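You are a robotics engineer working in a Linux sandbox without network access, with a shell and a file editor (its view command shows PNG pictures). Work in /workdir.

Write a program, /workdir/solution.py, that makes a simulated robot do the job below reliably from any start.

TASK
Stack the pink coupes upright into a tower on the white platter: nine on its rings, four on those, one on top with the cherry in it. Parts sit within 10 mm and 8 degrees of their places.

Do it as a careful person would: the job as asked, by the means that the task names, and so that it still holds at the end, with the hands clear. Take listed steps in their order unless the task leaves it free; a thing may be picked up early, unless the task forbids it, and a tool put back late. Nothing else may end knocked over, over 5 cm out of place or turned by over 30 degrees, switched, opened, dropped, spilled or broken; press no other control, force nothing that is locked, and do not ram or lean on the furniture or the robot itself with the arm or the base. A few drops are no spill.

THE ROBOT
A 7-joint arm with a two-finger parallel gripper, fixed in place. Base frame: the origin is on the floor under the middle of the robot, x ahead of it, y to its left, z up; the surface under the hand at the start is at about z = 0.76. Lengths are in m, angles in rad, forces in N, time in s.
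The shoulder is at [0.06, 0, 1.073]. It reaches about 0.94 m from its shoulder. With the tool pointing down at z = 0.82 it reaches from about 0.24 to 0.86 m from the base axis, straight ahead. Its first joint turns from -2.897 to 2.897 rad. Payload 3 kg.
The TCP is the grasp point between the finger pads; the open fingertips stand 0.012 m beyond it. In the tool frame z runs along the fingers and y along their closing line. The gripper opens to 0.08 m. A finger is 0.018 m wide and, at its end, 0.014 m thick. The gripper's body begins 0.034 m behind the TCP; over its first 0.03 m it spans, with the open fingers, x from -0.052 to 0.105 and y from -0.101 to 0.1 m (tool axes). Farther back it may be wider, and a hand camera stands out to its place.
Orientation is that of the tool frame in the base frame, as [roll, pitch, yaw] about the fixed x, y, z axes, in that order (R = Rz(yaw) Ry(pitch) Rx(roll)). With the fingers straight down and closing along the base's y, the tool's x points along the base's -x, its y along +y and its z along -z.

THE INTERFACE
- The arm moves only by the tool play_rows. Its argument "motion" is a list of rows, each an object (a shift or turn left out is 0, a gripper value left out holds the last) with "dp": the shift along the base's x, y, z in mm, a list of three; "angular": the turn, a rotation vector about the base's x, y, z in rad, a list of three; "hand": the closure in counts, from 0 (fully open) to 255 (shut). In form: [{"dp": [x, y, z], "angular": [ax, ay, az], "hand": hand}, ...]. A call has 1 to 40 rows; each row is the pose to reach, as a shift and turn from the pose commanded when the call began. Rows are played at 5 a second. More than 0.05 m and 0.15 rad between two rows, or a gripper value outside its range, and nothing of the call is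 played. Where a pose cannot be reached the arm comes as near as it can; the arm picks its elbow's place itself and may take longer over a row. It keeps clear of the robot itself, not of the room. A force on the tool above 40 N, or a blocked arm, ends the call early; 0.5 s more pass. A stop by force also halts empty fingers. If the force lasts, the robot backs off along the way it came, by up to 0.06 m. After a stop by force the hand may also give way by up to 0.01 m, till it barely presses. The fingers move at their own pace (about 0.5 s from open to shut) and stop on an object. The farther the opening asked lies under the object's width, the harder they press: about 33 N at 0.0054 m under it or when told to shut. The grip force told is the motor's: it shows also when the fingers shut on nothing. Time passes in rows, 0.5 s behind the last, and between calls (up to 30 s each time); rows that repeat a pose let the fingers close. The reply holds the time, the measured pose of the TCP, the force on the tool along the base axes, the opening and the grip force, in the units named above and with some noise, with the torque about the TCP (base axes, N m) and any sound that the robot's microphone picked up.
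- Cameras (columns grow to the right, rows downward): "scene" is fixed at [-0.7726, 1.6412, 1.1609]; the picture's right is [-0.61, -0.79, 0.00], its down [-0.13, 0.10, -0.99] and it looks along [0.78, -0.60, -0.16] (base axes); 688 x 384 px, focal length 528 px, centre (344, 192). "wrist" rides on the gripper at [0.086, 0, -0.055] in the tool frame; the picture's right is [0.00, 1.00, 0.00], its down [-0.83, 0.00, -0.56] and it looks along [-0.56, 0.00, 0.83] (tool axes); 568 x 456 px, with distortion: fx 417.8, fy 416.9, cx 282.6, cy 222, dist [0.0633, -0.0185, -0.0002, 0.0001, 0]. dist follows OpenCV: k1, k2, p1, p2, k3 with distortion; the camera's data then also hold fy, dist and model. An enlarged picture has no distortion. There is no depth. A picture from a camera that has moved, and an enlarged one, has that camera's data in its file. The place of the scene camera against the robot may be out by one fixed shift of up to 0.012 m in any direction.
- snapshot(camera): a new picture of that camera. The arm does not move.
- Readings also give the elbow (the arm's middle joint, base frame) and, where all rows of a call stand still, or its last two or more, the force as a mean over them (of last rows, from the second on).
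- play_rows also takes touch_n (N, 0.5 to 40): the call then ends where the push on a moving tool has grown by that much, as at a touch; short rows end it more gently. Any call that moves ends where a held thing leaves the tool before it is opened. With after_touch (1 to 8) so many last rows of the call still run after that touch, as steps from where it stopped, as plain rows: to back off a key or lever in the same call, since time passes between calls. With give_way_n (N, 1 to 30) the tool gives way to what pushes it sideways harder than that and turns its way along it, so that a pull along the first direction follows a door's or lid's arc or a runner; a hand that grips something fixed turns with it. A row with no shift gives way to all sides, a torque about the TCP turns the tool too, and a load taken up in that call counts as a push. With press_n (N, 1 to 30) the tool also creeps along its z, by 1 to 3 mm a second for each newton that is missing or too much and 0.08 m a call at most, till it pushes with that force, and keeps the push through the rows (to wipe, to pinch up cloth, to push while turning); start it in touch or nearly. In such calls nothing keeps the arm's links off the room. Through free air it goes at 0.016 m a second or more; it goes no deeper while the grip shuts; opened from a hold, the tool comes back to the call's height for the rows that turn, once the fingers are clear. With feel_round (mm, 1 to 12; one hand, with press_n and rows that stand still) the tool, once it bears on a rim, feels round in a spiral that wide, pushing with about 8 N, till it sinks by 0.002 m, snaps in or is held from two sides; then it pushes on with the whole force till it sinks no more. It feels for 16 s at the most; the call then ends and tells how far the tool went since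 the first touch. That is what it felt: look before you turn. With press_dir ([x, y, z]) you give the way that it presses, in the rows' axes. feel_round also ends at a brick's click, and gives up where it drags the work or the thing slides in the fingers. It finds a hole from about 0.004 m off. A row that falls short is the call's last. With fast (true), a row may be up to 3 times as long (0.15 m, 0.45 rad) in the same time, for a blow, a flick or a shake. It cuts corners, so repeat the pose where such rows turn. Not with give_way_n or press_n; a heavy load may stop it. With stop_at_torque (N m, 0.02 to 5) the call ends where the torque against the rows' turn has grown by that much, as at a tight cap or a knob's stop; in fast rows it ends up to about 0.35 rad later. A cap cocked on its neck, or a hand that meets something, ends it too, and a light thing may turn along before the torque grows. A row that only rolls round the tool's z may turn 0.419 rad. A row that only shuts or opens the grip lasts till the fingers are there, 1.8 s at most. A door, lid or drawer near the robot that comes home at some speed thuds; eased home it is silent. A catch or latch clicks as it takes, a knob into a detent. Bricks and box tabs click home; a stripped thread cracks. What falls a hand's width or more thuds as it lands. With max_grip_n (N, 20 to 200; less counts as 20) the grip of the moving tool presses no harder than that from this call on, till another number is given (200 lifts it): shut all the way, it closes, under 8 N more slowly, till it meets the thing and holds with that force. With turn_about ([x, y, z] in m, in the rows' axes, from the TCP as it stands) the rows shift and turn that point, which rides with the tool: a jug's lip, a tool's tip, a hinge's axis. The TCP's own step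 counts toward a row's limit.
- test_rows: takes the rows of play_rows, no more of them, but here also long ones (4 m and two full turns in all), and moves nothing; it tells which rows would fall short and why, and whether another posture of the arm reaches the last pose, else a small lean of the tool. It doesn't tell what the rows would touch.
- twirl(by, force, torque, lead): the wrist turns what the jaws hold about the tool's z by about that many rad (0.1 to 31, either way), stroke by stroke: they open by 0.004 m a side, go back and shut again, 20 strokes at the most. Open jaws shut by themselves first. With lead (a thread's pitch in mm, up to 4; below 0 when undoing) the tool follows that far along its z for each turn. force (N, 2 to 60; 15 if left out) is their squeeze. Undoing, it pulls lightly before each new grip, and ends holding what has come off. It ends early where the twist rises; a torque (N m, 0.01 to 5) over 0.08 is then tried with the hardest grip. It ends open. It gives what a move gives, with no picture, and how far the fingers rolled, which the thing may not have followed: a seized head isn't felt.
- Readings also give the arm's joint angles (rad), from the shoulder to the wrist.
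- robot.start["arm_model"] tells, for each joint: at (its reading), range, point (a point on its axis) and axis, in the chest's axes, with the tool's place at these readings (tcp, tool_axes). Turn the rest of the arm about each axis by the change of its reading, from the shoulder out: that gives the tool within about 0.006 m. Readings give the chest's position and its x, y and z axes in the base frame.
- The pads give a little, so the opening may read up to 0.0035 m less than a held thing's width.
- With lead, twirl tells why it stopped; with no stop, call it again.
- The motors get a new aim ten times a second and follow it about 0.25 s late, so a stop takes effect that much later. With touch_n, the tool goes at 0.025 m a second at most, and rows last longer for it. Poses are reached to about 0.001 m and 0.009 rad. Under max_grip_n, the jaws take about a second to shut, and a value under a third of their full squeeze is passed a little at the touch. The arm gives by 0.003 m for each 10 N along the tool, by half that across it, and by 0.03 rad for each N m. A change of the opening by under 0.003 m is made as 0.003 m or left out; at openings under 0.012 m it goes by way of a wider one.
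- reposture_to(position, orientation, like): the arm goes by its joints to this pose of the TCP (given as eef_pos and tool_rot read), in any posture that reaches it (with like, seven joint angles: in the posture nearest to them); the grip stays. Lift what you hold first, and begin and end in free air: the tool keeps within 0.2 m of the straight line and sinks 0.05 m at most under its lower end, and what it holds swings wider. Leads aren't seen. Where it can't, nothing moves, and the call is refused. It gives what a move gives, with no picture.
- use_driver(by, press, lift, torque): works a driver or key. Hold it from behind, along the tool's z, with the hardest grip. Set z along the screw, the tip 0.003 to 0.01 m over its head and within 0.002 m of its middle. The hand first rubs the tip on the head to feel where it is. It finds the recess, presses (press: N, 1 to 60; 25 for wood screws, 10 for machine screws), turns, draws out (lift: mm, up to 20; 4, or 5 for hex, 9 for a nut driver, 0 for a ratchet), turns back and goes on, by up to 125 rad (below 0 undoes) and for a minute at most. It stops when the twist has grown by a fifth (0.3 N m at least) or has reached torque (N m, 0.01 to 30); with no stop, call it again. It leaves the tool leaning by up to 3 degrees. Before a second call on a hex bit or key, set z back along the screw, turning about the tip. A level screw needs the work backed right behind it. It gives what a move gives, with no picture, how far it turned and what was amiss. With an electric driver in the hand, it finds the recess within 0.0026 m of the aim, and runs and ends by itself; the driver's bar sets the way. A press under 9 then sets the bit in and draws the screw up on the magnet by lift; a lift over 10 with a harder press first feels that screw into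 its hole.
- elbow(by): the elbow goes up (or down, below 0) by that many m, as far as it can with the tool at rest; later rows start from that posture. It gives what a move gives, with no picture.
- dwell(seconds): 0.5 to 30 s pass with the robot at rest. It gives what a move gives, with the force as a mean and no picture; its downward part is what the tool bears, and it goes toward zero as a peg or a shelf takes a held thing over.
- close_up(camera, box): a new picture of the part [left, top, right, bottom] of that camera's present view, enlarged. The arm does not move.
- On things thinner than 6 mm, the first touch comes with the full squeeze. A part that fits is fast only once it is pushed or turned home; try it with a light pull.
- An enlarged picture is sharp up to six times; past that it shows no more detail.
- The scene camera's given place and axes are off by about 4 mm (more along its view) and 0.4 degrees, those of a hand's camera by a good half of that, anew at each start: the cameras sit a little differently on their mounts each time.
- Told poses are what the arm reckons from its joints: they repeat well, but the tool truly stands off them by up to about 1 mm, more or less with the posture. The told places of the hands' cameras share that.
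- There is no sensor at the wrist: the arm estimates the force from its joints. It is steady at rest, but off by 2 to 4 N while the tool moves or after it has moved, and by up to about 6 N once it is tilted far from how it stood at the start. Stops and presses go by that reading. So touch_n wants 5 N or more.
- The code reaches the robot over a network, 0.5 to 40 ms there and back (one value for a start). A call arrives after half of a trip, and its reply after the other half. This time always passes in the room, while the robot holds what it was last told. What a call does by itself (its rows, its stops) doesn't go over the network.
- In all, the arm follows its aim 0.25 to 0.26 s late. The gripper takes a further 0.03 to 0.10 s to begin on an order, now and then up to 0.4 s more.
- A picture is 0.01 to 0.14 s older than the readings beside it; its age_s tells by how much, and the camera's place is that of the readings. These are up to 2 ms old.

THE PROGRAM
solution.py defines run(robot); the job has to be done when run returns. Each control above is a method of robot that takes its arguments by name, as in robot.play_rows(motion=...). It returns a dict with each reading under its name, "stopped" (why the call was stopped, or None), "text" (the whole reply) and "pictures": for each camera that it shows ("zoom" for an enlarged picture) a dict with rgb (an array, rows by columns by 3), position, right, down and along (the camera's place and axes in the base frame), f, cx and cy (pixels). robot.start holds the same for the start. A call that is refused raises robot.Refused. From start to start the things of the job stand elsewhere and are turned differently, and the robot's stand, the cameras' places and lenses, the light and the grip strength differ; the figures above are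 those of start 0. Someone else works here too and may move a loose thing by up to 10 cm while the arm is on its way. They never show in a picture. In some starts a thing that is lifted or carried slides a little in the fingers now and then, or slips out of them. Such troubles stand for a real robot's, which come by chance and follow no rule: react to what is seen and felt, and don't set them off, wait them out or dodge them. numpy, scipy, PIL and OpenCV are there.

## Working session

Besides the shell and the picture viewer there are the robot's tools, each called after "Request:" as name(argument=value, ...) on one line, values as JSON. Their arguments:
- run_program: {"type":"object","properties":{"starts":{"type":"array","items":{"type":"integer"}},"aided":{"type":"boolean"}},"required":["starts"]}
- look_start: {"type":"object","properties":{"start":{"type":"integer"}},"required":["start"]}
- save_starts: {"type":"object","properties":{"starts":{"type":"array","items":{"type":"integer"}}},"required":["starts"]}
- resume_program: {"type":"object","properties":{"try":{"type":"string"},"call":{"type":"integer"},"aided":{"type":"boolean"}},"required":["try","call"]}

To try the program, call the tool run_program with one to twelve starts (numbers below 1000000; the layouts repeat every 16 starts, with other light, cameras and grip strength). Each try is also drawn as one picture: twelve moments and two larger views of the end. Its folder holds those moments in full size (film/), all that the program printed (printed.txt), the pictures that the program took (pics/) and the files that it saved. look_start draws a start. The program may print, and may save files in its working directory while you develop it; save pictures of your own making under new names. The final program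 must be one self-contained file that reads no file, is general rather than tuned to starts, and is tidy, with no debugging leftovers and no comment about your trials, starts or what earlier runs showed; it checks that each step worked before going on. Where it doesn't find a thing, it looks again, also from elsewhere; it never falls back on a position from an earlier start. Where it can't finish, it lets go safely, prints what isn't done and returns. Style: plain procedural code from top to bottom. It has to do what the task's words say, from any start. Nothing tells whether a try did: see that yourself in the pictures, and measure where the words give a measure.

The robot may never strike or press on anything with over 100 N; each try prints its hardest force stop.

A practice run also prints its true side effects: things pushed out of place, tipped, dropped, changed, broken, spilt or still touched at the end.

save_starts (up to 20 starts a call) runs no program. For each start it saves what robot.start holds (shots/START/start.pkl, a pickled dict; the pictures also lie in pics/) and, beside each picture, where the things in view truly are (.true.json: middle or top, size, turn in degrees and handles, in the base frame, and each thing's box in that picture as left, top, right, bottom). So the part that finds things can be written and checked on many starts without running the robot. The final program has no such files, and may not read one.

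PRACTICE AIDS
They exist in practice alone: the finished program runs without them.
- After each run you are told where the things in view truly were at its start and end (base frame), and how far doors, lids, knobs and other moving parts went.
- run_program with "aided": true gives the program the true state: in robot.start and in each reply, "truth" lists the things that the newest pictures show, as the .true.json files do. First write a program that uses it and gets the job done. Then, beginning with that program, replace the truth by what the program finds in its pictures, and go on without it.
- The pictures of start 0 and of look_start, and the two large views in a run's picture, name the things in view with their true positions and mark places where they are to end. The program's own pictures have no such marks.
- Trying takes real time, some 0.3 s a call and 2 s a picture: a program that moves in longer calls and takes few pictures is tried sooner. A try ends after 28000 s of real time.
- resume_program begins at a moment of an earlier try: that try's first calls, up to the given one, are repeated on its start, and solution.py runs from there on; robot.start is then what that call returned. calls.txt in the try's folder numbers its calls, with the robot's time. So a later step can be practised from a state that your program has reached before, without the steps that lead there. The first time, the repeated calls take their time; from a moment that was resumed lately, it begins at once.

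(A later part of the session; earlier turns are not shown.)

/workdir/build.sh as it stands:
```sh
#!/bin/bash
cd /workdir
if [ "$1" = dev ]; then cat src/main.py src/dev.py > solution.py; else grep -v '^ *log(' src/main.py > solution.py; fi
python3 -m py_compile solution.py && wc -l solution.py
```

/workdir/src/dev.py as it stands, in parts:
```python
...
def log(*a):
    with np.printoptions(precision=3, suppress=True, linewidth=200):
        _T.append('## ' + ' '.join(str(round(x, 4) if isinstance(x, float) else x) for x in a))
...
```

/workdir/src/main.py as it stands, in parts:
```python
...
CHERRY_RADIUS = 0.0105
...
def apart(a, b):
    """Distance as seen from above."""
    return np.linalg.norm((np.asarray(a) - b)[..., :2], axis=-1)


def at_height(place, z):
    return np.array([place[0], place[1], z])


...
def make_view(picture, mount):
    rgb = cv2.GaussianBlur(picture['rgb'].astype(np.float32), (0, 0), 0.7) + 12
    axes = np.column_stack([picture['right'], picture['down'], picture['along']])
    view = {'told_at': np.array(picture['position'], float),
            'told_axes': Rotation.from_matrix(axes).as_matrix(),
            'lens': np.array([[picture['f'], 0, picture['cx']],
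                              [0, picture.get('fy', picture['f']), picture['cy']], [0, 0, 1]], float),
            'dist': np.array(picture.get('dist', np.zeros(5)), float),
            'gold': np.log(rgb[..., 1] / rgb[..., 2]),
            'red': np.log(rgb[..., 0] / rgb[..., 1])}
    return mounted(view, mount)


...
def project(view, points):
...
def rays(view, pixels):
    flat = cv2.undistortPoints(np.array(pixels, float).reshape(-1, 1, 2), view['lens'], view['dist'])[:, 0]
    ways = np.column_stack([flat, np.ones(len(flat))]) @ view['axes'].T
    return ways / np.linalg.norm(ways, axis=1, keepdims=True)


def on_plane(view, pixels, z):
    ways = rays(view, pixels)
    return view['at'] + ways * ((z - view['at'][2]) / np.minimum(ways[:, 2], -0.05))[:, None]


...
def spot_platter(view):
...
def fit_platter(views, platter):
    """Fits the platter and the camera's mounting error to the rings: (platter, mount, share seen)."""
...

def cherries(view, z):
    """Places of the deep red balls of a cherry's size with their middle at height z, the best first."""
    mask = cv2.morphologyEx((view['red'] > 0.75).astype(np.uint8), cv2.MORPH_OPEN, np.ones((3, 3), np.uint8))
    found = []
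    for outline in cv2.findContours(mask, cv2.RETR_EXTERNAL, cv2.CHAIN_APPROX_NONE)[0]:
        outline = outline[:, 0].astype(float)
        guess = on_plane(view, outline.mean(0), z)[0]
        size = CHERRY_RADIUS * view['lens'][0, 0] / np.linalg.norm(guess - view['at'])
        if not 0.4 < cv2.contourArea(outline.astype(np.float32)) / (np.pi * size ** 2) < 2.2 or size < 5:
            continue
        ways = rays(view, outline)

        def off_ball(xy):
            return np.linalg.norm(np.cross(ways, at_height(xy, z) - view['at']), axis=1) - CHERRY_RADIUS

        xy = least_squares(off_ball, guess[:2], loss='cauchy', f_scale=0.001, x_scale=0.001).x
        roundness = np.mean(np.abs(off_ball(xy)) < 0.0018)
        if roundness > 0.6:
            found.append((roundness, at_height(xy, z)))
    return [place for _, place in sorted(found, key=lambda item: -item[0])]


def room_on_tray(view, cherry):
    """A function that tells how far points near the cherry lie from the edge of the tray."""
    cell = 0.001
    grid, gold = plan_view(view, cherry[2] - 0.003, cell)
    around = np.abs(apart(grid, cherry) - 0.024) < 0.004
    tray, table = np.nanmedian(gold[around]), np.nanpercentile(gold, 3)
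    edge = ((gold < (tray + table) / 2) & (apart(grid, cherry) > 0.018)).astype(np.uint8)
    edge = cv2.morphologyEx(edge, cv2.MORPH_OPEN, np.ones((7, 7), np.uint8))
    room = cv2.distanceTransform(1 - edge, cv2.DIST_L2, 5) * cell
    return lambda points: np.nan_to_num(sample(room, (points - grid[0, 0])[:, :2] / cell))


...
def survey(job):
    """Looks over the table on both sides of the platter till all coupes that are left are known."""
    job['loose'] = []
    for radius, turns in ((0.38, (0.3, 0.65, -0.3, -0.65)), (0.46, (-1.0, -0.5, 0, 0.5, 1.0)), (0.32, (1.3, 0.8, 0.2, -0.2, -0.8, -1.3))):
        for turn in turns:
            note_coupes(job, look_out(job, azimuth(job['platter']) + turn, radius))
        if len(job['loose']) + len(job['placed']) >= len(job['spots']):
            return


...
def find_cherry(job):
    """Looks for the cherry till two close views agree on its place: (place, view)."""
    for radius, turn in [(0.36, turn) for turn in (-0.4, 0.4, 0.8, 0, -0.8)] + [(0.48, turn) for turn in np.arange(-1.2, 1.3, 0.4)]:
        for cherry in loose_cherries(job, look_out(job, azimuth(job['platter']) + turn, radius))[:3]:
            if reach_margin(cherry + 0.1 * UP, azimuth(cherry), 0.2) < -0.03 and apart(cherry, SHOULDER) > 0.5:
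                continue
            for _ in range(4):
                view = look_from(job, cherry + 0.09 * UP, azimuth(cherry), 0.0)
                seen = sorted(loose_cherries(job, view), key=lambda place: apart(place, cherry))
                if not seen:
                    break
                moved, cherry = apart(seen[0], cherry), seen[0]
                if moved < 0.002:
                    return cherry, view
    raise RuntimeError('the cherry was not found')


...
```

```bash
cd /workdir && python3 - <<'E'
s=open('src/main.py').read()
a=s.index("def cherries(view, z):"); b=s.index("def room_on_tray")
s=s[:a]+'''def cherries(view, z):
    """Places of the deep red balls of a cherry's size with their middle at height z, the best first."""
    found = []
    for level in (0.4, 0.6):
        mask = cv2.morphologyEx((view['red'] > level).astype(np.uint8), cv2.MORPH_OPEN, np.ones((3, 3), np.uint8))
        for outline in cv2.findContours(mask, cv2.RETR_EXTERNAL, cv2.CHAIN_APPROX_NONE)[0]:
            guess = on_plane(view, outline[:, 0].mean(0), z)[0]
            size = CHERRY_RADIUS * view['lens'][0, 0] / np.linalg.norm(guess - view['at'])
            if size < 5 or not 0.3 < cv2.contourArea(outline) / (np.pi * size ** 2) < 2.2:
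                continue
            ways = rays(view, outline)

            def off_ball(x):
                return np.linalg.norm(np.cross(ways, at_height(x, z) - view['at']), axis=1) - x[2]

            x = least_squares(off_ball, [*guess[:2], CHERRY_RADIUS], loss='cauchy', f_scale=0.0005, x_scale=0.001).x
            roundness = np.mean(np.abs(off_ball(x)) < 0.0012)
            if roundness > 0.6 and 0.65 < x[2] / CHERRY_RADIUS < 1.25 and all(apart(x, place) > 0.01 for _, place in found):
                found.append((roundness, at_height(x, z)))
    return [place for _, place in sorted(found, key=lambda item: -item[0])]


'''+s[b:]
s=s.replace("'red': np.log(rgb[..., 0] / rgb[..., 1])}","'red': np.log(rgb[..., 0] * rgb[..., 2] / rgb[..., 1] ** 2)}")
open('src/main.py','w').write(s)
E
cat > tmp/t3.py <<'E'
import sys,pickle,time; sys.path.insert(0,'src')
from main import *
np.set_printoptions(precision=2,suppress=True,linewidth=200)
for s in (0,1,2,3,4,6,13,14):
    L=pickle.load(open(f'runs/005_start{s}/log.pkl','rb'))
    V=[make_view(l['pic'],np.zeros(6)) for l in L[:10]]
    p,m,q=fit_platter(V[5:],spot_platter(V[4]))
    out=[]
    for l in L:
        v=make_view(l['pic'],m); C=[t['centre'] for t in l['truth'] if 'cherry' in t['name']]
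        if l['tag'] in('survey','cherry','end') :
            cs=cherries(v,p[2]+.0105 if l['tag']!='end' or not C else C[0][2])
            for c in cs: out.append((l['tag'][0],((c-C[0])[:2]*1000).round(1).tolist() if C else 'x'))
            if C and not cs: out.append((l['tag'][0],'miss',project(v,np.array(C[0])).astype(int).tolist()))
    print(s,round(q,2),out)
E
python3 tmp/t3.py
```

```text
0 0.99 [('s', [-0.8, 0.2]), ('s', [-1.2, -0.7]), ('s', [-1.0, -0.5])]
1 1.0 [('s', 'miss', [407, -119]), ('s', 'miss', [270, -90]), ('s', 'miss', [-195, -334]), ('s', 'miss', [-29, -249]), ('s', 'miss', [127, -129]), ('c', [-0.7, 1.2]), ('e', [-3.9, -0.9])]
2 0.99 [('s', [0.2, 0.3]), ('s', [-0.2, 0.2]), ('s', 'miss', [-282, -178]), ('s', 'miss', [-68, 23]), ('s', [0.4, 0.2]), ('c', [-0.4, 0.7]), ('e', [-1.8, -2.0])]
3 0.99 [('s', [-0.1, 0.3]), ('s', [0.0, -0.4]), ('s', 'miss', [-284, -155]), ('s', 'miss', [-100, 48]), ('s', [0.7, -0.3]), ('c', [0.1, -0.2]), ('e', [-0.4, -2.5])]
4 1.0 [('s', 'miss', [413, -5]), ('s', [1.0, 1.2]), ('s', 'miss', [-261, -321]), ('s', 'miss', [-78, -142]), ('s', 'miss', [102, -23]), ('c', [0.3, 0.9]), ('e', [-2.2, -0.1])]
6 1.0 [('s', 'miss', [402, -72]), ('s', 'miss', [261, -51]), ('s', 'miss', [-238, -327]), ('s', 'miss', [-57, -218]), ('s', 'miss', [114, -95]), ('c', [0.2, -0.6]), ('e', [-2.4, -4.3])]
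13 1.0 [('s', [-0.5, 0.4]), ('s', [-0.4, 0.6]), ('s', 'miss', [-273, -262]), ('s', 'miss', [-69, -60]), ('s', [-0.7, 0.5]), ('c', [-0.3, 0.3]), ('e', [-166.2, 245.7])]
14 1.0 [('s', [-0.4, -0.7]), ('s', [0.2, -0.3]), ('s', 'miss', [-282, -182]), ('s', 'miss', [-66, 11]), ('s', [0.9, 0.4]), ('c', [0.9, -0.7]), ('e', [1.1, -1.8])]
```

```bash
cd /workdir && python3 - <<'E'
s=open('src/main.py').read()
s=s.replace("[(0.36, turn) for turn in (-0.4, 0.4, 0.8, 0, -0.8)]","[(0.3, turn) for turn in (-0.4, 0.4, 0.8, 0, -0.8)]")
s=s.replace("((0.38, (0.3, 0.65, -0.3, -0.65)), (0.46, (-1.0, -0.5, 0, 0.5, 1.0)), (0.32,","((0.36, (0.3, 0.65, -0.3, -0.65)), (0.46, (-1.0, -0.5, 0, 0.5, 1.0)), (0.28,")
open('src/main.py','w').write(s)
E
./build.sh dev
```

```text
761 solution.py
```

Request:
run_program(starts=[5,7,8,11], aided=true)

```text
start 5: the program ran to its end; ended at 621 s after 375 calls; force stops 0; side effects: ch cherry broken; picture: runs/006_start5/film.png
truly, at the start (base frame, m): white platter middle [0.368, 0.553, 0.767], turned -47.0 degrees; pink coupe glass middle [-0.075, 0.763, 0.807], turned -45.0 degrees; pink coupe glass middle [-0.012, 0.701, 0.807], turned -45.0 degrees; pink coupe glass middle [0.05, 0.639, 0.807], turned -45.0 degrees; pink coupe glass middle [0.127, 0.573, 0.807], turned -98.0 degrees; pink coupe glass middle [0.056, 0.769, 0.807], turned -45.0 degrees; pink coupe glass middle [0.118, 0.706, 0.807], turned -45.0 degrees; pink coupe glass middle [0.19, 0.654, 0.807], turned -105.0 degrees; pink coupe glass middle [0.455, 0.234, 0.807], turned -45.0 degrees; pink coupe glass middle [0.517, 0.172, 0.807], turned -45.0 degrees; pink coupe glass middle [0.579, 0.11, 0.807], turned -45.0 degrees; pink coupe glass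 middle [0.447, 0.353, 0.807], turned -170.0 degrees; pink coupe glass middle [0.522, 0.302, 0.807], turned -45.0 degrees; pink coupe glass middle [0.585, 0.24, 0.807], turned -45.0 degrees; pink coupe glass middle [0.647, 0.178, 0.807], turned -45.0 degrees; cocktail cherry middle [0.392, 0.296, 0.776], turned -45.0 degrees
truly, at the end (base frame, m): white platter middle [0.368, 0.553, 0.767], turned -47.0 degrees; pink coupe glass middle [0.367, 0.553, 0.976], turned -57.0 degrees; pink coupe glass middle [0.414, 0.553, 0.892], turned -53.0 degrees; pink coupe glass middle [0.366, 0.461, 0.807], turned -47.0 degrees; pink coupe glass middle [0.414, 0.505, 0.807], turned -93.0 degrees; pink coupe glass middle [0.367, 0.508, 0.892], turned -47.0 degrees; pink coupe glass middle [0.322, 0.555, 0.892], turned -42.0 degrees; pink coupe glass middle [0.37, 0.602, 0.892], turned -105.0 degrees; pink coupe glass middle [0.371, 0.647, 0.807], turned 33.0 degrees; pink coupe glass middle [0.416, 0.598, 0.807], turned 33.0 degrees; pink coupe glass middle [0.462, 0.552, 0.807], turned 32.0 degrees; pink coupe glass middle [0.325, 0.602, 0.807], turned -121.0 degrees; pink coupe glass middle [0.369, 0.554, 0.807], turned 36.0 degrees; pink coupe glass middle [0.275, 0.557, 0.807], turned 34.0 degrees; pink coupe glass middle [0.32, 0.509, 0.807], turned 26.0 degrees; cocktail cherry middle [0.367, 0.555, 0.999], turned 18.0 degrees
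The tower stands, with the cherry in the top coupe.

start 7: the program ran to its end; ended at 588 s after 354 calls; force stops 0; side effects: none; picture: runs/006_start7/film.png
truly, at the start (base frame, m): white platter middle [0.37, 0.497, 0.767], turned -45.0 degrees; pink coupe glass middle [-0.074, 0.692, 0.807], turned -45.0 degrees; pink coupe glass middle [-0.012, 0.63, 0.807], turned -45.0 degrees; pink coupe glass middle [0.05, 0.568, 0.807], turned -45.0 degrees; pink coupe glass middle [0.112, 0.506, 0.807], turned -45.0 degrees; pink coupe glass middle [0.066, 0.716, 0.807], turned 140.0 degrees; pink coupe glass middle [0.118, 0.636, 0.807], turned -45.0 degrees; pink coupe glass middle [0.18, 0.573, 0.807], turned -45.0 degrees; pink coupe glass middle [0.462, 0.175, 0.807], turned -45.0 degrees; pink coupe glass middle [0.525, 0.113, 0.807], turned -45.0 degrees; pink coupe glass middle [0.587, 0.051, 0.807], turned -45.0 degrees; pink coupe glass middle [0.467, 0.305, 0.807], turned -45.0 degrees; pink coupe glass middle [0.529, 0.243, 0.807], turned -45.0 degrees; pink coupe glass middle [0.592, 0.181, 0.807], turned -45.0 degrees; pink coupe glass middle [0.655, 0.119, 0.807], turned -45.0 degrees; cocktail cherry middle [0.399, 0.236, 0.776], turned -45.0 degrees
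truly, at the end (base frame, m): white platter middle [0.37, 0.497, 0.767], turned -45.0 degrees; pink coupe glass middle [0.371, 0.451, 0.892], turned -56.0 degrees; pink coupe glass middle [0.417, 0.497, 0.892], turned -51.0 degrees; pink coupe glass middle [0.323, 0.45, 0.807], turned -46.0 degrees; pink coupe glass middle [0.325, 0.543, 0.807], turned -40.0 degrees; pink coupe glass middle [0.371, 0.498, 0.976], turned 140.0 degrees; pink coupe glass middle [0.324, 0.499, 0.892], turned -40.0 degrees; pink coupe glass middle [0.369, 0.403, 0.807], turned -38.0 degrees; pink coupe glass middle [0.371, 0.591, 0.807], turned 37.0 degrees; pink coupe glass middle [0.417, 0.543, 0.807], turned 37.0 degrees; pink coupe glass middle [0.277, 0.499, 0.807], turned 40.0 degrees; pink coupe glass middle [0.463, 0.497, 0.807], turned 33.0 degrees; pink coupe glass middle [0.37, 0.498, 0.807], turned 33.0 degrees; pink coupe glass middle [0.417, 0.451, 0.807], turned 36.0 degrees; pink coupe glass middle [0.369, 0.545, 0.892], turned 33.0 degrees; cocktail cherry middle [0.37, 0.498, 1.0], turned 23.0 degrees
The tower stands, with the cherry in the top coupe.

start 8: the program ran to its end; ended at 587 s after 352 calls; force stops 0; side effects: none; picture: runs/006_start8/film.png
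truly, at the start (base frame, m): white platter middle [0.323, 0.44, 0.767], turned -47.0 degrees; pink coupe glass middle [-0.105, 0.659, 0.807], turned -44.0 degrees; pink coupe glass middle [-0.042, 0.598, 0.807], turned -44.0 degrees; pink coupe glass middle [0.022, 0.537, 0.807], turned -44.0 degrees; pink coupe glass middle [0.085, 0.475, 0.807], turned -44.0 degrees; pink coupe glass middle [0.025, 0.667, 0.807], turned -44.0 degrees; pink coupe glass middle [0.088, 0.606, 0.807], turned -44.0 degrees; pink coupe glass middle [0.152, 0.544, 0.807], turned -44.0 degrees; pink coupe glass middle [0.423, 0.134, 0.807], turned -44.0 degrees; pink coupe glass middle [0.486, 0.072, 0.807], turned -44.0 degrees; pink coupe glass middle [0.549, 0.011, 0.807], turned -44.0 degrees; pink coupe glass middle [0.427, 0.264, 0.807], turned -44.0 degrees; pink coupe glass middle [0.49, 0.202, 0.807], turned -44.0 degrees; pink coupe glass middle [0.553, 0.141, 0.807], turned -44.0 degrees; pink coupe glass middle [0.616, 0.079, 0.807], turned -44.0 degrees; cocktail cherry middle [0.367, 0.23, 0.775], turned -1.0 degrees
truly, at the end (base frame, m): white platter middle [0.323, 0.44, 0.767], turned -47.0 degrees; pink coupe glass middle [0.324, 0.443, 0.976], turned -60.0 degrees; pink coupe glass middle [0.276, 0.443, 0.892], turned -55.0 degrees; pink coupe glass middle [0.276, 0.396, 0.807], turned -50.0 degrees; pink coupe glass middle [0.322, 0.44, 0.807], turned -44.0 degrees; pink coupe glass middle [0.321, 0.393, 0.892], turned -48.0 degrees; pink coupe glass middle [0.37, 0.438, 0.892], turned -43.0 degrees; pink coupe glass middle [0.321, 0.347, 0.807], turned -37.0 degrees; pink coupe glass middle [0.326, 0.533, 0.807], turned 34.0 degrees; pink coupe glass middle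 [0.371, 0.484, 0.807], turned 34.0 degrees; pink coupe glass middle [0.229, 0.444, 0.807], turned 43.0 degrees; pink coupe glass middle [0.277, 0.488, 0.807], turned 34.0 degrees; pink coupe glass middle [0.417, 0.436, 0.807], turned 34.0 degrees; pink coupe glass middle [0.37, 0.392, 0.807], turned 32.0 degrees; pink coupe glass middle [0.326, 0.487, 0.892], turned 35.0 degrees; cocktail cherry middle [0.323, 0.443, 1.0], turned -68.0 degrees
The tower stands, with the cherry in the top coupe.

start 11: the program crashed; ended at 728 s after 445 calls; force stops 0; side effects: ch cherry broken; wine white/cap is still touched; picture: runs/006_start11/film.png
truly, at the start (base frame, m): white platter middle [0.328, 0.588, 0.767], turned -48.0 degrees; pink coupe glass middle [-0.11, 0.798, 0.807], turned -45.0 degrees; pink coupe glass middle [-0.048, 0.736, 0.807], turned -45.0 degrees; pink coupe glass middle [0.015, 0.674, 0.807], turned -45.0 degrees; pink coupe glass middle [0.077, 0.612, 0.807], turned -45.0 degrees; pink coupe glass middle [0.02, 0.804, 0.807], turned -45.0 degrees; pink coupe glass middle [0.082, 0.742, 0.807], turned -45.0 degrees; pink coupe glass middle [0.145, 0.68, 0.807], turned -45.0 degrees; pink coupe glass middle [0.408, 0.281, 0.807], turned -114.0 degrees; pink coupe glass middle [0.486, 0.211, 0.807], turned -44.0 degrees; pink coupe glass middle [0.55, 0.15, 0.807], turned -44.0 degrees; pink coupe glass middle [0.425, 0.402, 0.807], turned -44.0 degrees; pink coupe glass middle [0.488, 0.341, 0.807], turned -44.0 degrees; pink coupe glass middle [0.552, 0.28, 0.807], turned -44.0 degrees; pink coupe glass middle [0.616, 0.22, 0.807], turned -44.0 degrees; cocktail cherry middle [0.359, 0.332, 0.776], turned -44.0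 degrees
truly, at the end (base frame, m): white platter middle [0.328, 0.588, 0.767], turned -48.0 degrees; pink coupe glass middle [0.328, 0.589, 0.976], turned -61.0 degrees; pink coupe glass middle [0.28, 0.591, 0.892], turned -56.0 degrees; pink coupe glass middle [0.324, 0.496, 0.807], turned -51.0 degrees; pink coupe glass middle [0.28, 0.544, 0.807], turned -47.0 degrees; pink coupe glass middle [0.325, 0.542, 0.892], turned -50.0 degrees; pink coupe glass middle [0.373, 0.586, 0.892], turned -46.0 degrees; pink coupe glass middle [0.329, 0.633, 0.892], turned -40.0 degrees; pink coupe glass middle [0.332, 0.683, 0.807], turned -66.0 degrees; pink coupe glass middle [0.377, 0.631, 0.807], turned 32.0 degrees; pink coupe glass middle [0.283, 0.638, 0.807], turned 26.0 degrees; pink coupe glass middle [0.421, 0.583, 0.807], turned -35.0 degrees; pink coupe glass middle [0.328, 0.588, 0.807], turned 31.0 degrees; pink coupe glass middle [0.235, 0.595, 0.807], turned 35.0 degrees; pink coupe glass middle [0.372, 0.541, 0.807], turned 22.0 degrees; screw cap middle [0.486, 0.732, 0.975], turned 135.0 degrees
Not done: row 1 steps farther than a row can; nothing moved. 14 of 14 coupes are stacked, and the cherry is not in the top one.
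Traceback (most recent call last):
  File "solution.py", line 756, in run
    try: _run(_Proxy(robot))
         ~~~~^^^^^^^^^^^^^^^
  File "solution.py", line 717, in run
    travel(job, SHOULDER + 0.38 * heading(direction) + 0.09 * UP, direction, 0.0)
    ~~~~~~^^^^^^^^^^^^^^^^^^^^^^^^^^^^^^^^^^^^^^^^^^^^^^^^^^^^^^^^^^^^^^^^^^^^^^^
  File "solution.py", line 370, in travel
    if not move(job, above, face, lean, step=0.025, hang=hang):
           ~~~~^^^^^^^^^^^^^^^^^^^^^^^^^^^^^^^^^^^^^^^^^^^^^^^
  File "solution.py", line 359, in move
    job['reading'] = job['robot'].play_rows(motion=rows + rows[-1:], **options)
                     ~~~~~~~~~~~~~~~~~~~~~~^^^^^^^^^^^^^^^^^^^^^^^^^^^^^^^^^^^^
  File "solution.py", line 738, in call
    r = getattr(s.r, name)(**k)
Refused: row 1 steps farther than a row can; nothing moved
```

```bash
cd /workdir && for s in 5 7 8 11; do echo == $s; grep -n "LOST\|PUT BACK\|STOP" runs/006_start$s/log.txt | cut -c1-220 | head -12; grep "## placed" runs/006_start$s/log.txt | awk '{printf "%s ", $0}' | sed 's/## placed//g' | cut -c1-700; echo; awk '/cherry turns/{f=1} f' runs/006_start$s/log.txt | sed 's/ q\[[^]]*\]//' | cut -c1-170 | head -40; done
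```

```text
== 5
 0 [0.079 0.704 0.036] 0.9306  1 [-0.072  0.09  -0.044] 0.9306  2 [ 2.015  1.434 -0.266] 0.875  3 [ 0.413  1.487 -0.407] 0.9306  4 [ 0.592  1.45  -0.435] 0.8889  5 [ 0.206  1.641 -0.142] 0.9167  6 [ 0.35   0.74  -0.332] 0.9167  7 [-0.141  1.597 -0.578] 0.9167  8 [ 0.742  1.91  -0.359] 0.875  9 [-0.086  2.383  0.074] 0.9306  10 [-0.406  1.701 -0.195] 0.9306  11 [ 0.252  0.814 -0.152] 0.9306  12 [-0.008  1.94  -0.421] 0.9167  13 [-1.49   0.76  -0.658] 0.9167 

## cherry turns [-45. -60.  60.] [np.float64(0.019214601836602552), np.float64(0.018952802448803402), np.float64(0.018952802448803402)]
347 set_opening<take_cherry<add_cherry t572.4 p[0.3937, 0.2977, 0.8651] F[-0.2, -2.0, -0.6] w0.03 g0.1  
348 travel<look_from<take_cherry t575.3 p[0.3924, 0.298, 1.0079] F[0.4, -0.6, -1.3] w0.03 g0.0  
349 travel<look_from<take_cherry t578.0 p[0.3928, 0.2978, 1.0088] F[0.4, -2.1, -0.2] w0.03 g0.0  
350 travel<look_from<take_cherry t581.6 p[0.3923, 0.2975, 0.8231] F[-0.4, -3.2, -0.2] w0.03 g0.0  
351 pic 101 look_from<take_cherry<add_cherry
352 take_cherry<add_cherry t584.0 p[0.3921, 0.2977, 0.795] F[1.4, -0.9, 1.2] w0.03 g0.1  
353 take_cherry<add_cherry t586.9 p[0.3928, 0.2976, 0.7836] F[0.4, -3.5, 1.1] w0.03 g0.0  
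354 set_opening<take_cherry<add_cherry t588.0 p[0.3928, 0.2976, 0.7836] F[0.3, -3.5, 1.0] w0.0251 g0.0  
355 set_opening<take_cherry<add_cherry t589.9 p[0.393, 0.2973, 0.7836] F[1.7, -3.2, 1.6] w0.0203 g0.0  
356 set_opening<take_cherry<add_cherry t591.0 p[0.393, 0.2972, 0.7836] F[1.7, -3.2, 1.6] w0.0255 g0.1  
357 set_opening<take_cherry<add_cherry t592.1 p[0.393, 0.2972, 0.7836] F[1.7, -3.4, 1.6] w0.0194 g0.0  
358 set_opening<take_cherry<add_cherry t593.1 p[0.393, 0.2972, 0.7836] F[1.8, -3.2, 1.7] w0.0255 g0.1  
359 set_opening<take_cherry<add_cherry t594.2 p[0.393, 0.2972, 0.7836] F[1.5, -3.2, 1.8] w0.0203 g0.1  
360 set_opening<take_cherry<add_cherry t595.4 p[0.393, 0.2973, 0.7836] F[1.7, -3.1, 1.7] w0.0255 g0.1  
361 set_opening<take_cherry<add_cherry t596.5 p[0.393, 0.2972, 0.7836] F[1.7, -3.2, 1.5] w0.0203 g0.1  
362 set_opening<take_cherry<add_cherry t597.6 p[0.393, 0.2973, 0.7836] F[1.6, -3.2, 1.6] w0.0255 g0.1  
363 set_opening<take_cherry<add_cherry t599.1 p[0.393, 0.2972, 0.7836] F[1.4, -3.2, 1.8] w0.0177 g0.8  
364 set_opening<take_cherry<add_cherry t600.0 p[0.393, 0.2972, 0.7836] F[1.6, -3.3, 1.5] w0.0247 g0.0  
365 set_opening<take_cherry<add_cherry t601.6 p[0.393, 0.2972, 0.7835] F[2.0, -3.0, 1.6] w0.0173 g2.2  
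366 travel<add_cherry t605.6 p[0.3933, 0.2972, 0.9978] F[-0.2, -1.5, -0.8] w0.0173 g1.7  
367 travel<add_cherry t609.1 p[0.3661, 0.5547, 1.0573] F[-0.5, -2.1, 0.2] w0.0173 g2.2  
368 travel<add_cherry t610.3 p[0.3673, 0.5548, 1.0519] F[0.7, -1.2, 1.1] w0.0173 g3.2  
369 add_cherry t612.6 p[0.3677, 0.5552, 1.032] F[0.5, -1.1, 0.9] w0.0173 g2.2  
370 set_opening<back_off<add_cherry t613.7 p[0.3674, 0.5554, 1.0319] F[-0.7, -2.0, 0.1] w0.0262 g0.1  
371 back_off<add_cherry t615.5 p[0.3675, 0.5551, 1.0619] F[-1.6, -1.5, -0.8] w0.0262 g0.0  
372 travel<look_from<cherry_in_coupe t616.6 p[0.3671, 0.555, 1.0676] F[1.2, -2.6, 1.4] w0.0262 g0.1  
373 travel<look_from<cherry_in_coupe t617.9 p[0.3674, 0.5545, 1.1047] F[-0.3, -2.7, -2.0] w0.0262 g0.0  
374 pic 102 look_from<cherry_in_coupe<add_cherry
## in coupe [array([-0.554,  3.031,  0.   ])]
375 travel t621.2 p[0.2441, 0.3321, 1.1628] F[1.1, -2.7, -1.0] w0.0262 g0.1  
== 7
 0 [0.187 1.523 0.429] 0.9722  1 [ 0.154 -0.231  0.192] 0.9444  2 [ 1.277 -0.504  0.116] 0.9583  3 [-0.931  0.876 -0.094] 0.9306  4 [ 0.198  2.002 -0.115] 0.8333  5 [ 0.079  2.023 -0.249] 0.8889  6 [ 0.461  1.38  -0.107] 0.8889  7 [-0.021 -0.224 -0.345] 0.9306  8 [-0.544  0.41  -0.629] 0.9444  9 [-1.426  1.189  0.235] 0.9306  10 [-0.069  0.559  0.01 ] 0.9583  11 [ 0.365  1.961 -0.288] 0.8611  12 [ 0.388  0.724 -0.615] 0.9167  13 [ 0.518  1.563 -0.403] 0.9306 

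## cherry turns [-45. -60.  60.] [np.float64(0.019214601836602552), np.float64(0.018952802448803402), np.float64(0.018952802448803402)]
336 set_opening<take_cherry<add_cherry t551.8 p[0.3978, 0.2353, 0.8668] F[-0.7, -0.2, 1.8] w0.0299 g0.0  
337 travel<look_from<take_cherry t554.8 p[0.3974, 0.2348, 1.0054] F[0.7, 0.1, -1.8] w0.0299 g0.1  
338 travel<look_from<take_cherry t557.5 p[0.3999, 0.2361, 1.0073] F[-1.5, 0.3, 0.7] w0.0299 g0.0  
339 travel<look_from<take_cherry t561.0 p[0.3985, 0.2371, 0.8243] F[1.2, -0.3, 1.0] w0.0299 g0.0  
340 pic 97 look_from<take_cherry<add_cherry
341 take_cherry<add_cherry t563.6 p[0.3993, 0.2359, 0.7963] F[-2.0, -1.1, 1.4] w0.0299 g0.1  
342 take_cherry<add_cherry t566.7 p[0.3997, 0.236, 0.7838] F[0.3, -0.1, 1.8] w0.0299 g0.1  
343 set_opening<take_cherry<add_cherry t567.8 p[0.3997, 0.236, 0.7839] F[0.3, -0.1, 1.8] w0.0248 g0.0  
344 set_opening<take_cherry<add_cherry t569.0 p[0.3997, 0.236, 0.7838] F[0.0, 0.0, 1.4] w0.0203 g1.9  
345 travel<add_cherry t572.9 p[0.3991, 0.236, 0.9965] F[0.2, -0.3, -1.1] w0.0203 g1.4  
346 travel<add_cherry t576.6 p[0.3707, 0.4977, 1.0585] F[0.1, -0.7, -1.3] w0.0203 g1.8  
347 travel<add_cherry t577.8 p[0.3708, 0.4978, 1.0527] F[0.8, -1.7, 0.2] w0.0203 g1.5  
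348 add_cherry t580.1 p[0.3706, 0.4982, 1.0327] F[-0.6, 0.2, 1.3] w0.0203 g1.9  
349 set_opening<back_off<add_cherry t581.0 p[0.3706, 0.4982, 1.0327] F[-0.6, 0.3, 1.4] w0.0263 g0.1  
350 back_off<add_cherry t582.7 p[0.3704, 0.498, 1.0622] F[0.0, 0.5, -1.9] w0.0263 g0.0  
351 travel<look_from<cherry_in_coupe t583.9 p[0.3702, 0.4978, 1.0686] F[-2.3, -0.7, -2.3] w0.0263 g0.0  
352 travel<look_from<cherry_in_coupe t585.2 p[0.3708, 0.4979, 1.1065] F[0.0, 0.7, -1.7] w0.0263 g0.1  
353 pic 98 look_from<cherry_in_coupe<add_cherry
## in coupe [array([-1.36 ,  0.792,  0.   ])]
354 travel t588.0 p[0.2612, 0.3227, 1.1624] F[-0.2, -0.6, -0.5] w0.0263 g0.0  
== 8
 0 [-0.128 -1.044  0.266] 0.9306  1 [-0.378 -1.311 -0.106] 0.9444  2 [-0.789 -0.433 -0.645] 0.9306  3 [ 0.489 -0.803  0.   ] 0.9444  4 [-0.822 -0.474 -0.535] 0.9306  5 [-0.274  0.858 -0.136] 0.875  6 [ 0.94   0.772 -0.156] 0.8889  7 [ 0.246  0.802 -0.155] 0.875  8 [ 0.372  0.201 -0.138] 0.9167  9 [ 0.388  0.521 -0.5  ] 0.9167  10 [-0.337 -0.115 -0.462] 0.9444  11 [-0.021  1.321 -0.029] 0.9306  12 [-0.562  0.098 -0.599] 0.9444  13 [ 0.931  2.724 -0.366] 0.9306 

## cherry turns [ 90. -75. -60.] [np.float64(0.013452629825970855), np.float64(0.013090353657064445), np.float64(0.009065302267009235)]
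334 set_opening<take_cherry<add_cherry t548.7 p[0.3648, 0.2306, 0.8637] F[1.3, 0.1, 2.5] w0.0315 g0.0  
335 travel<look_from<take_cherry t552.0 p[0.364, 0.2306, 1.0318] F[2.2, 0.7, -0.8] w0.0315 g0.0  
336 travel<look_from<take_cherry t556.5 p[0.3654, 0.2314, 1.0332] F[1.0, 0.5, 1.9] w0.0315 g0.0  
337 travel<look_from<take_cherry t560.5 p[0.3654, 0.231, 0.8227] F[0.8, 0.4, 2.2] w0.0315 g0.0  
338 pic 96 look_from<take_cherry<add_cherry
339 take_cherry<add_cherry t563.0 p[0.3644, 0.2301, 0.7938] F[1.4, 0.9, 1.7] w0.0315 g0.1  
340 take_cherry<add_cherry t565.9 p[0.3643, 0.2302, 0.7828] F[1.7, -0.3, 1.6] w0.0315 g0.1  
341 set_opening<take_cherry<add_cherry t566.9 p[0.3643, 0.2302, 0.7828] F[1.7, -0.3, 1.6] w0.0246 g0.0  
342 set_opening<take_cherry<add_cherry t568.0 p[0.3643, 0.2302, 0.7827] F[1.7, -0.3, 1.5] w0.0201 g1.6  
343 travel<add_cherry t572.1 p[0.3643, 0.2304, 1.0218] F[2.1, 0.2, 1.6] w0.0201 g1.5  
344 travel<add_cherry t575.8 p[0.3233, 0.4431, 1.0563] F[1.5, 0.1, 2.3] w0.0201 g2.0  
345 travel<add_cherry t577.0 p[0.3224, 0.443, 1.0512] F[1.2, 0.4, 3.3] w0.0201 g1.8  
346 add_cherry t579.3 p[0.3225, 0.4433, 1.0305] F[0.9, 0.8, 3.5] w0.0201 g1.8  
347 set_opening<back_off<add_cherry t580.2 p[0.3227, 0.4431, 1.0307] F[0.6, 1.4, 2.6] w0.0261 g0.2  
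348 back_off<add_cherry t581.9 p[0.3227, 0.4429, 1.0601] F[1.4, 0.0, 1.3] w0.0261 g0.0  
349 travel<look_from<cherry_in_coupe t583.0 p[0.3224, 0.4428, 1.0667] F[1.6, 0.3, 0.4] w0.0261 g0.2  
350 travel<look_from<cherry_in_coupe t584.4 p[0.3227, 0.443, 1.1048] F[0.1, 0.6, 0.7] w0.0261 g0.0  
351 pic 97 look_from<cherry_in_coupe<add_cherry
## in coupe [array([-1.746,  1.285,  0.   ])]
352 travel t586.5 p[0.2544, 0.3274, 1.1626] F[1.7, 1.3, 0.9] w0.0261 g0.1  
== 11
88:## PUT BACK
112:## PUT BACK
411:394 set_opening<take_cherry<add_cherry t640.9 p[0.3583, 0.3333, 0.7828] F[-0.2, 0.6, 1.4] w0.0185 g3.0 q[1.62, 0.47, -0.65, 2.49, 0.8, 0.38, -1.36] STOP stopped in row 2: the held thing left the tool; the commanded p
417:## CHERRY LOST
451:## CHERRY LOST
 0 [-0.407  1.198 -0.166] 0.9306  1 [ 0.354 -2.043  0.157] 0.9306  2 [ 0.236  0.723 -0.067] 0.9306  3 [ 0.332 -0.389 -0.025] 0.8889  4 [ 0.56  -0.14  -0.143] 0.8889  5 [0.25  1.988 0.007] 0.8611  6 [-0.15   1.379 -0.262] 0.8889  7 [ 0.942 -0.256 -0.233] 0.9167  8 [ 0.385  1.668 -0.017] 0.875  9 [-0.242 -0.737 -0.029] 0.9028  10 [-1.169  0.298 -0.137] 0.8889  11 [-0.612  0.291 -0.222] 0.9306  12 [-0.475  0.888 -0.562] 0.9306  13 [-0.626  0.481 -0.352] 0.9306 

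## cherry turns [ 45. -45. -60.] [np.float64(0.019214601836602552), np.float64(0.019030165992181165), np.float64(0.018952802448803402)]
384 set_opening<take_cherry<add_cherry t622.0 p[0.3575, 0.3339, 0.8655] F[-0.7, -1.5, 0.0] w0.03 g0.1  
385 travel<look_from<take_cherry t624.9 p[0.358, 0.334, 1.009] F[-0.6, -0.6, -0.6] w0.03 g0.1  
386 travel<look_from<take_cherry t627.6 p[0.3578, 0.3338, 1.0089] F[0.8, 0.4, 0.4] w0.03 g0.0  
387 travel<look_from<take_cherry t631.1 p[0.3582, 0.3335, 0.823] F[0.6, 0.4, 0.5] w0.03 g0.0  
388 pic 108 look_from<take_cherry<add_cherry
389 take_cherry<add_cherry t633.6 p[0.3573, 0.3331, 0.7951] F[-0.2, -0.1, 0.0] w0.03 g0.1  
390 take_cherry<add_cherry t636.8 p[0.3583, 0.3334, 0.7828] F[-0.1, 0.4, 1.3] w0.03 g0.0  
391 set_opening<take_cherry<add_cherry t637.6 p[0.3583, 0.3334, 0.7828] F[-0.1, 0.5, 1.3] w0.025 g0.0  
392 set_opening<take_cherry<add_cherry t638.8 p[0.3583, 0.3334, 0.7827] F[-0.1, 0.6, 1.3] w0.0204 g1.4  
393 set_opening<take_cherry<add_cherry t639.9 p[0.3583, 0.3334, 0.7828] F[-0.1, 0.6, 1.3] w0.0254 g0.1  
394 set_opening<take_cherry<add_cherry t640.9 p[0.3583, 0.3333, 0.7828] F[-0.2, 0.6, 1.4] w0.0185 g3.0 STOP stopped in row 2: the held thing left the tool; the commanded 
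395 travel<add_cherry t644.8 p[0.3582, 0.3333, 0.9991] F[-1.0, 0.4, -1.7] w0.0192 g0.1  
396 travel<add_cherry t647.9 p[0.3268, 0.5893, 1.0568] F[-0.4, 0.5, -1.0] w0.0192 g0.0  
397 travel<add_cherry t649.0 p[0.327, 0.5893, 1.052] F[-0.6, 1.1, 0.2] w0.0192 g0.0  
398 set_opening<back_off<add_cherry t649.9 p[0.327, 0.5891, 1.052] F[-0.9, -0.4, 0.2] w0.0262 g0.0  
399 back_off<add_cherry t651.6 p[0.3271, 0.5892, 1.082] F[-0.2, -0.8, -1.4] w0.0262 g0.0  
## CHERRY LOST
400 travel<look_from<look_out t655.7 p[0.281, 0.2023, 1.1625] F[0.5, 0.3, -0.2] w0.0262 g0.3  
401 pic 109 look_from<look_out<find_cherry
402 travel<look_from<find_cherry t658.5 p[0.3573, 0.3342, 1.0095] F[-0.6, -0.6, -0.2] w0.0262 g0.2  
403 travel<look_from<find_cherry t661.4 p[0.3584, 0.3333, 0.8648] F[-1.4, -0.5, 0.1] w0.0262 g0.1  
404 pic 110 look_from<find_cherry<add_cherry
## cherry turns [ 45. -45. -60.] [np.float64(0.019214601836602552), np.float64(0.019014450855057104), np.float64(0.018952802448803402)]
405 set_opening<take_cherry<add_cherry t662.3 p[0.3584, 0.3332, 0.8648] F[-1.2, -0.6, 0.2] w0.0302 g0.1  
406 travel<look_from<take_cherry t665.2 p[0.3578, 0.3329, 1.0083] F[0.1, -1.7, 0.1] w0.0302 g0.2  
407 travel<look_from<take_cherry t667.9 p[0.3583, 0.3328, 1.0089] F[-0.6, -0.2, -0.6] w0.0302 g0.0  
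408 travel<look_from<take_cherry t671.4 p[0.3571, 0.3323, 0.8226] F[0.1, -1.2, 0.5] w0.0302 g0.0  
409 pic 111 look_from<take_cherry<add_cherry
410 take_cherry<add_cherry t673.8 p[0.3569, 0.3329, 0.7956] F[0.4, -0.2, 0.3] w0.0302 g0.0  
411 take_cherry<add_cherry t676.9 p[0.3562, 0.3333, 0.7823] F[1.6, 0.2, 0.8] w0.0302 g0.2  
412 set_opening<take_cherry<add_cherry t677.8 p[0.3562, 0.3334, 0.7823] F[1.1, -0.2, -0.6] w0.0252 g0.2  
413 set_opening<take_cherry<add_cherry t678.9 p[0.3562, 0.3334, 0.7823] F[1.2, -0.5, -0.6] w0.0202 g0.1  
414 set_opening<take_cherry<add_cherry t679.8 p[0.3562, 0.3334, 0.7823] F[1.1, -0.3, -0.5] w0.0252 g0.1  
415 set_opening<take_cherry<add_cherry t680.7 p[0.3562, 0.3334, 0.7823] F[1.2, -0.5, -0.7] w0.0202 g0.6  
416 set_opening<take_cherry<add_cherry t682.0 p[0.3562, 0.3334, 0.7823] F[1.2, -0.3, -0.5] w0.0252 g0.2  
417 set_opening<take_cherry<add_cherry t682.9 p[0.3562, 0.3334, 0.7823] F[1.1, -0.5, -0.6] w0.0202 g0.0  
418 set_opening<take_cherry<add_cherry t684.0 p[0.3562, 0.3334, 0.7823] F[1.1, -0.4, -0.6] w0.0252 g0.0  
419 set_opening<take_cherry<add_cherry t685.1 p[0.3562, 0.3333, 0.7823] F[1.3, -0.7, -0.5] w0.0192 g0.0  
420 set_opening<take_cherry<add_cherry t686.2 p[0.3562, 0.3333, 0.7823] F[1.0, -0.3, -0.7] w0.0252 g0.1  
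```

```bash
cd /workdir; awk '/cherry turns/{f=1} f' runs/006_start11/log.txt | sed 's/ q\[[^]]*\]//' | cut -c1-200 | tail -n +40; sed -n 78,116p runs/006_start11/log.txt | sed 's/ q\[[^]]*\]//' | cut -c1-170; ls runs/006_start11 runs/006_start11/film; tail -5 runs/006_start5/calls.txt
```

```text
420 set_opening<take_cherry<add_cherry t686.2 p[0.3562, 0.3333, 0.7823] F[1.0, -0.3, -0.7] w0.0252 g0.1  
421 set_opening<take_cherry<add_cherry t687.8 p[0.3562, 0.3333, 0.7823] F[1.0, -0.4, -0.6] w0.018 g2.4  
422 travel<add_cherry t691.7 p[0.3563, 0.3332, 0.999] F[-0.1, -0.4, -1.0] w0.018 g2.7  
423 travel<add_cherry t695.2 p[0.3269, 0.5889, 1.0573] F[0.3, 0.0, 0.6] w0.018 g2.2  
424 travel<add_cherry t696.3 p[0.3273, 0.5897, 1.0516] F[-0.2, -0.4, 0.6] w0.018 g2.4  
425 add_cherry t698.6 p[0.3264, 0.5885, 1.0318] F[1.0, -0.4, -0.8] w0.018 g3.0  
426 set_opening<back_off<add_cherry t699.7 p[0.3265, 0.5887, 1.0315] F[-0.1, -1.3, 0.3] w0.0259 g0.0  
427 back_off<add_cherry t701.4 p[0.3264, 0.5888, 1.0615] F[-0.1, -1.0, -1.3] w0.0259 g0.0  
428 travel<look_from<cherry_in_coupe t702.5 p[0.3263, 0.5887, 1.0674] F[-0.1, -1.6, -1.6] w0.0259 g0.1  
429 travel<look_from<cherry_in_coupe t703.8 p[0.3277, 0.5892, 1.1048] F[-0.7, -0.2, -1.4] w0.0259 g0.1  
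430 pic 112 look_from<cherry_in_coupe<add_cherry
## in coupe []
## CHERRY LOST
431 travel<look_from<look_out t708.0 p[0.2807, 0.2035, 1.163] F[-0.2, 0.5, -1.0] w0.0259 g0.0  
432 pic 113 look_from<look_out<find_cherry
433 travel<look_from<look_out t711.0 p[0.0675, 0.2993, 1.1633] F[-0.9, -0.9, -0.6] w0.0259 g0.0  
434 pic 114 look_from<look_out<find_cherry
435 travel<look_from<look_out t712.9 p[-0.0494, 0.2789, 1.1626] F[-0.3, -0.7, 0.3] w0.0259 g0.0  
436 pic 115 look_from<look_out<find_cherry
437 travel<look_from<look_out t715.9 p[0.1843, 0.2738, 1.1628] F[1.1, 0.6, -0.4] w0.0259 g0.1  
438 pic 116 look_from<look_out<find_cherry
439 travel<look_from<find_cherry t720.7 p[0.3869, 0.7044, 1.0725] F[-0.5, 1.0, -0.6] w0.0259 g0.0  
440 travel<look_from<find_cherry t724.4 p[0.3942, 0.7213, 0.8767] F[2.9, 3.7, 18.7] w0.0259 g0.0  
441 pic 117 look_from<find_cherry<add_cherry
442 travel<look_from<look_out t726.5 p[0.396, 0.7256, 0.9694] F[-0.7, -0.3, 0.1] w0.0259 g0.0  
444 travel t727.7 p[0.3947, 0.7233, 0.9828] F[-1.2, -0.8, -4.8] w0.0259 g0.1  
76 pic 26 take_coupe<stack_coupe
77 set_opening<take_coupe<stack_coupe t126.0 p[0.5505, 0.1507, 0.8409] F[-0.5, 0.7, 1.4] w0.0612 g17.4  
78 travel<place_coupe<stack_coupe t128.5 p[0.5504, 0.1502, 0.9495] F[-0.7, -0.6, -1.2] w0.0612 g17.2  
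79 travel<place_coupe<stack_coupe t132.5 p[0.3437, 0.504, 0.9489] F[-1.9, -0.2, -0.2] w0.0612 g16.9  
80 pic 27 held_band<place_coupe<stack_coupe
81 travel<place_coupe<stack_coupe t133.3 p[0.3438, 0.504, 0.9493] F[-1.0, -1.6, 0.0] w0.0612 g17.6  
82 place_coupe<stack_coupe t134.4 p[0.3451, 0.5052, 0.9489] F[-1.0, 0.2, 1.5] w0.0612 g17.8  
83 pic 28 held_band<place_coupe<stack_coupe
84 place_coupe<stack_coupe t135.5 p[0.3465, 0.5057, 0.9488] F[-0.2, -0.2, -0.3] w0.0612 g17.4  
85 place_coupe<stack_coupe t136.8 p[0.3478, 0.506, 0.9478] F[-0.4, 0.6, -1.1] w0.0612 g17.3  
## PUT BACK
86 travel<put_back<stack_coupe t141.1 p[0.5501, 0.1509, 0.9491] F[-1.4, 0.6, 0.6] w0.0612 g17.6  
87 travel<put_back<stack_coupe t143.2 p[0.5506, 0.1508, 0.8655] F[-1.6, 0.3, 2.0] w0.0612 g17.3  
88 put_back<stack_coupe t146.7 p[0.5506, 0.1503, 0.8415] F[-0.4, -0.6, -0.7] w0.0612 g17.4  
89 set_opening<back_off<put_back t147.8 p[0.5506, 0.1503, 0.8415] F[-0.6, -0.6, 0.1] w0.0742 g0.0  
90 back_off<put_back<stack_coupe t149.5 p[0.5453, 0.1484, 0.8705] F[-0.1, 0.3, -0.1] w0.0742 g0.1  
91 travel<look_from<look_at_coupe t150.9 p[0.5451, 0.1491, 0.8994] F[-1.7, -0.5, -0.5] w0.0742 g0.1  
92 travel<look_from<look_at_coupe t152.4 p[0.5213, 0.1415, 0.9458] F[-0.5, 0.3, -1.8] w0.0742 g0.1  
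93 pic 29 look_from<look_at_coupe<stack_coupe
94 set_opening<take_coupe<stack_coupe t153.5 p[0.5213, 0.1415, 0.9458] F[-0.9, 0.2, -1.8] w0.0742 g0.0  
95 travel<look_from<take_coupe t155.0 p[0.5497, 0.1511, 0.8994] F[-2.8, -0.2, -0.1] w0.0742 g0.2  
96 travel<look_from<take_coupe t156.1 p[0.5497, 0.1509, 0.8912] F[-1.1, -0.4, 1.5] w0.0742 g0.0  
97 pic 30 look_from<take_coupe<stack_coupe
98 take_coupe<stack_coupe t159.7 p[0.5499, 0.1506, 0.8411] F[0.0, 1.4, 0.0] w0.0742 g0.0  
99 pic 31 take_coupe<stack_coupe
100 set_opening<take_coupe<stack_coupe t161.2 p[0.5499, 0.1504, 0.8411] F[0.5, 0.1, -0.9] w0.0612 g19.5  
101 travel<place_coupe<stack_coupe t163.7 p[0.5495, 0.1512, 0.9493] F[-0.5, 0.1, -0.4] w0.0612 g19.7  
102 travel<place_coupe<stack_coupe t167.4 p[0.3441, 0.5038, 0.9489] F[0.6, -0.8, -0.5] w0.0612 g19.8  
103 pic 32 held_band<place_coupe<stack_coupe
104 travel<place_coupe<stack_coupe t168.2 p[0.3438, 0.5049, 0.9492] F[-0.5, -0.4, 0.0] w0.0612 g19.3  
105 place_coupe<stack_coupe t169.3 p[0.3452, 0.5049, 0.9491] F[-1.5, 0.2, 0.1] w0.0612 g19.8  
106 pic 33 held_band<place_coupe<stack_coupe
107 place_coupe<stack_coupe t170.7 p[0.3465, 0.505, 0.9486] F[-3.1, 0.4, 0.1] w0.0612 g19.5  
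108 place_coupe<stack_coupe t172.0 p[0.3474, 0.506, 0.9482] F[-1.1, 0.2, -0.8] w0.0612 g19.2  
## PUT BACK
109 travel<put_back<stack_coupe t176.3 p[0.5496, 0.1503, 0.9488] F[-1.3, 2.5, 0.5] w0.0612 g19.5  
110 travel<put_back<stack_coupe t178.4 p[0.5501, 0.1509, 0.8662] F[-2.3, -0.4, -0.4] w0.0612 g19.1  
111 put_back<stack_coupe t181.9 p[0.5504, 0.1501, 0.8412] F[-1.1, -0.7, 0.9] w0.0612 g19.5  
112 set_opening<back_off<put_back t182.8 p[0.5504, 0.1501, 0.8412] F[-1.4, -0.6, 1.5] w0.0742 g0.1  
runs/006_start11:
calls.txt
film
film.png
job.pkl
log.pkl
log.txt
pics
printed.txt
solution.py

runs/006_start11/film:
00_0s.png
01_26s.png
02_64s.png
03_87s.png
04_132s.png
05_168s.png
06_239s.png
07_299s.png
08_419s.png
09_517s.png
10_671s.png
11_728s.png
371 615.5 s play_rows
372 616.6 s play_rows
373 617.9 s play_rows
374 618.0 s snapshot
375 621.2 s play_rows
```

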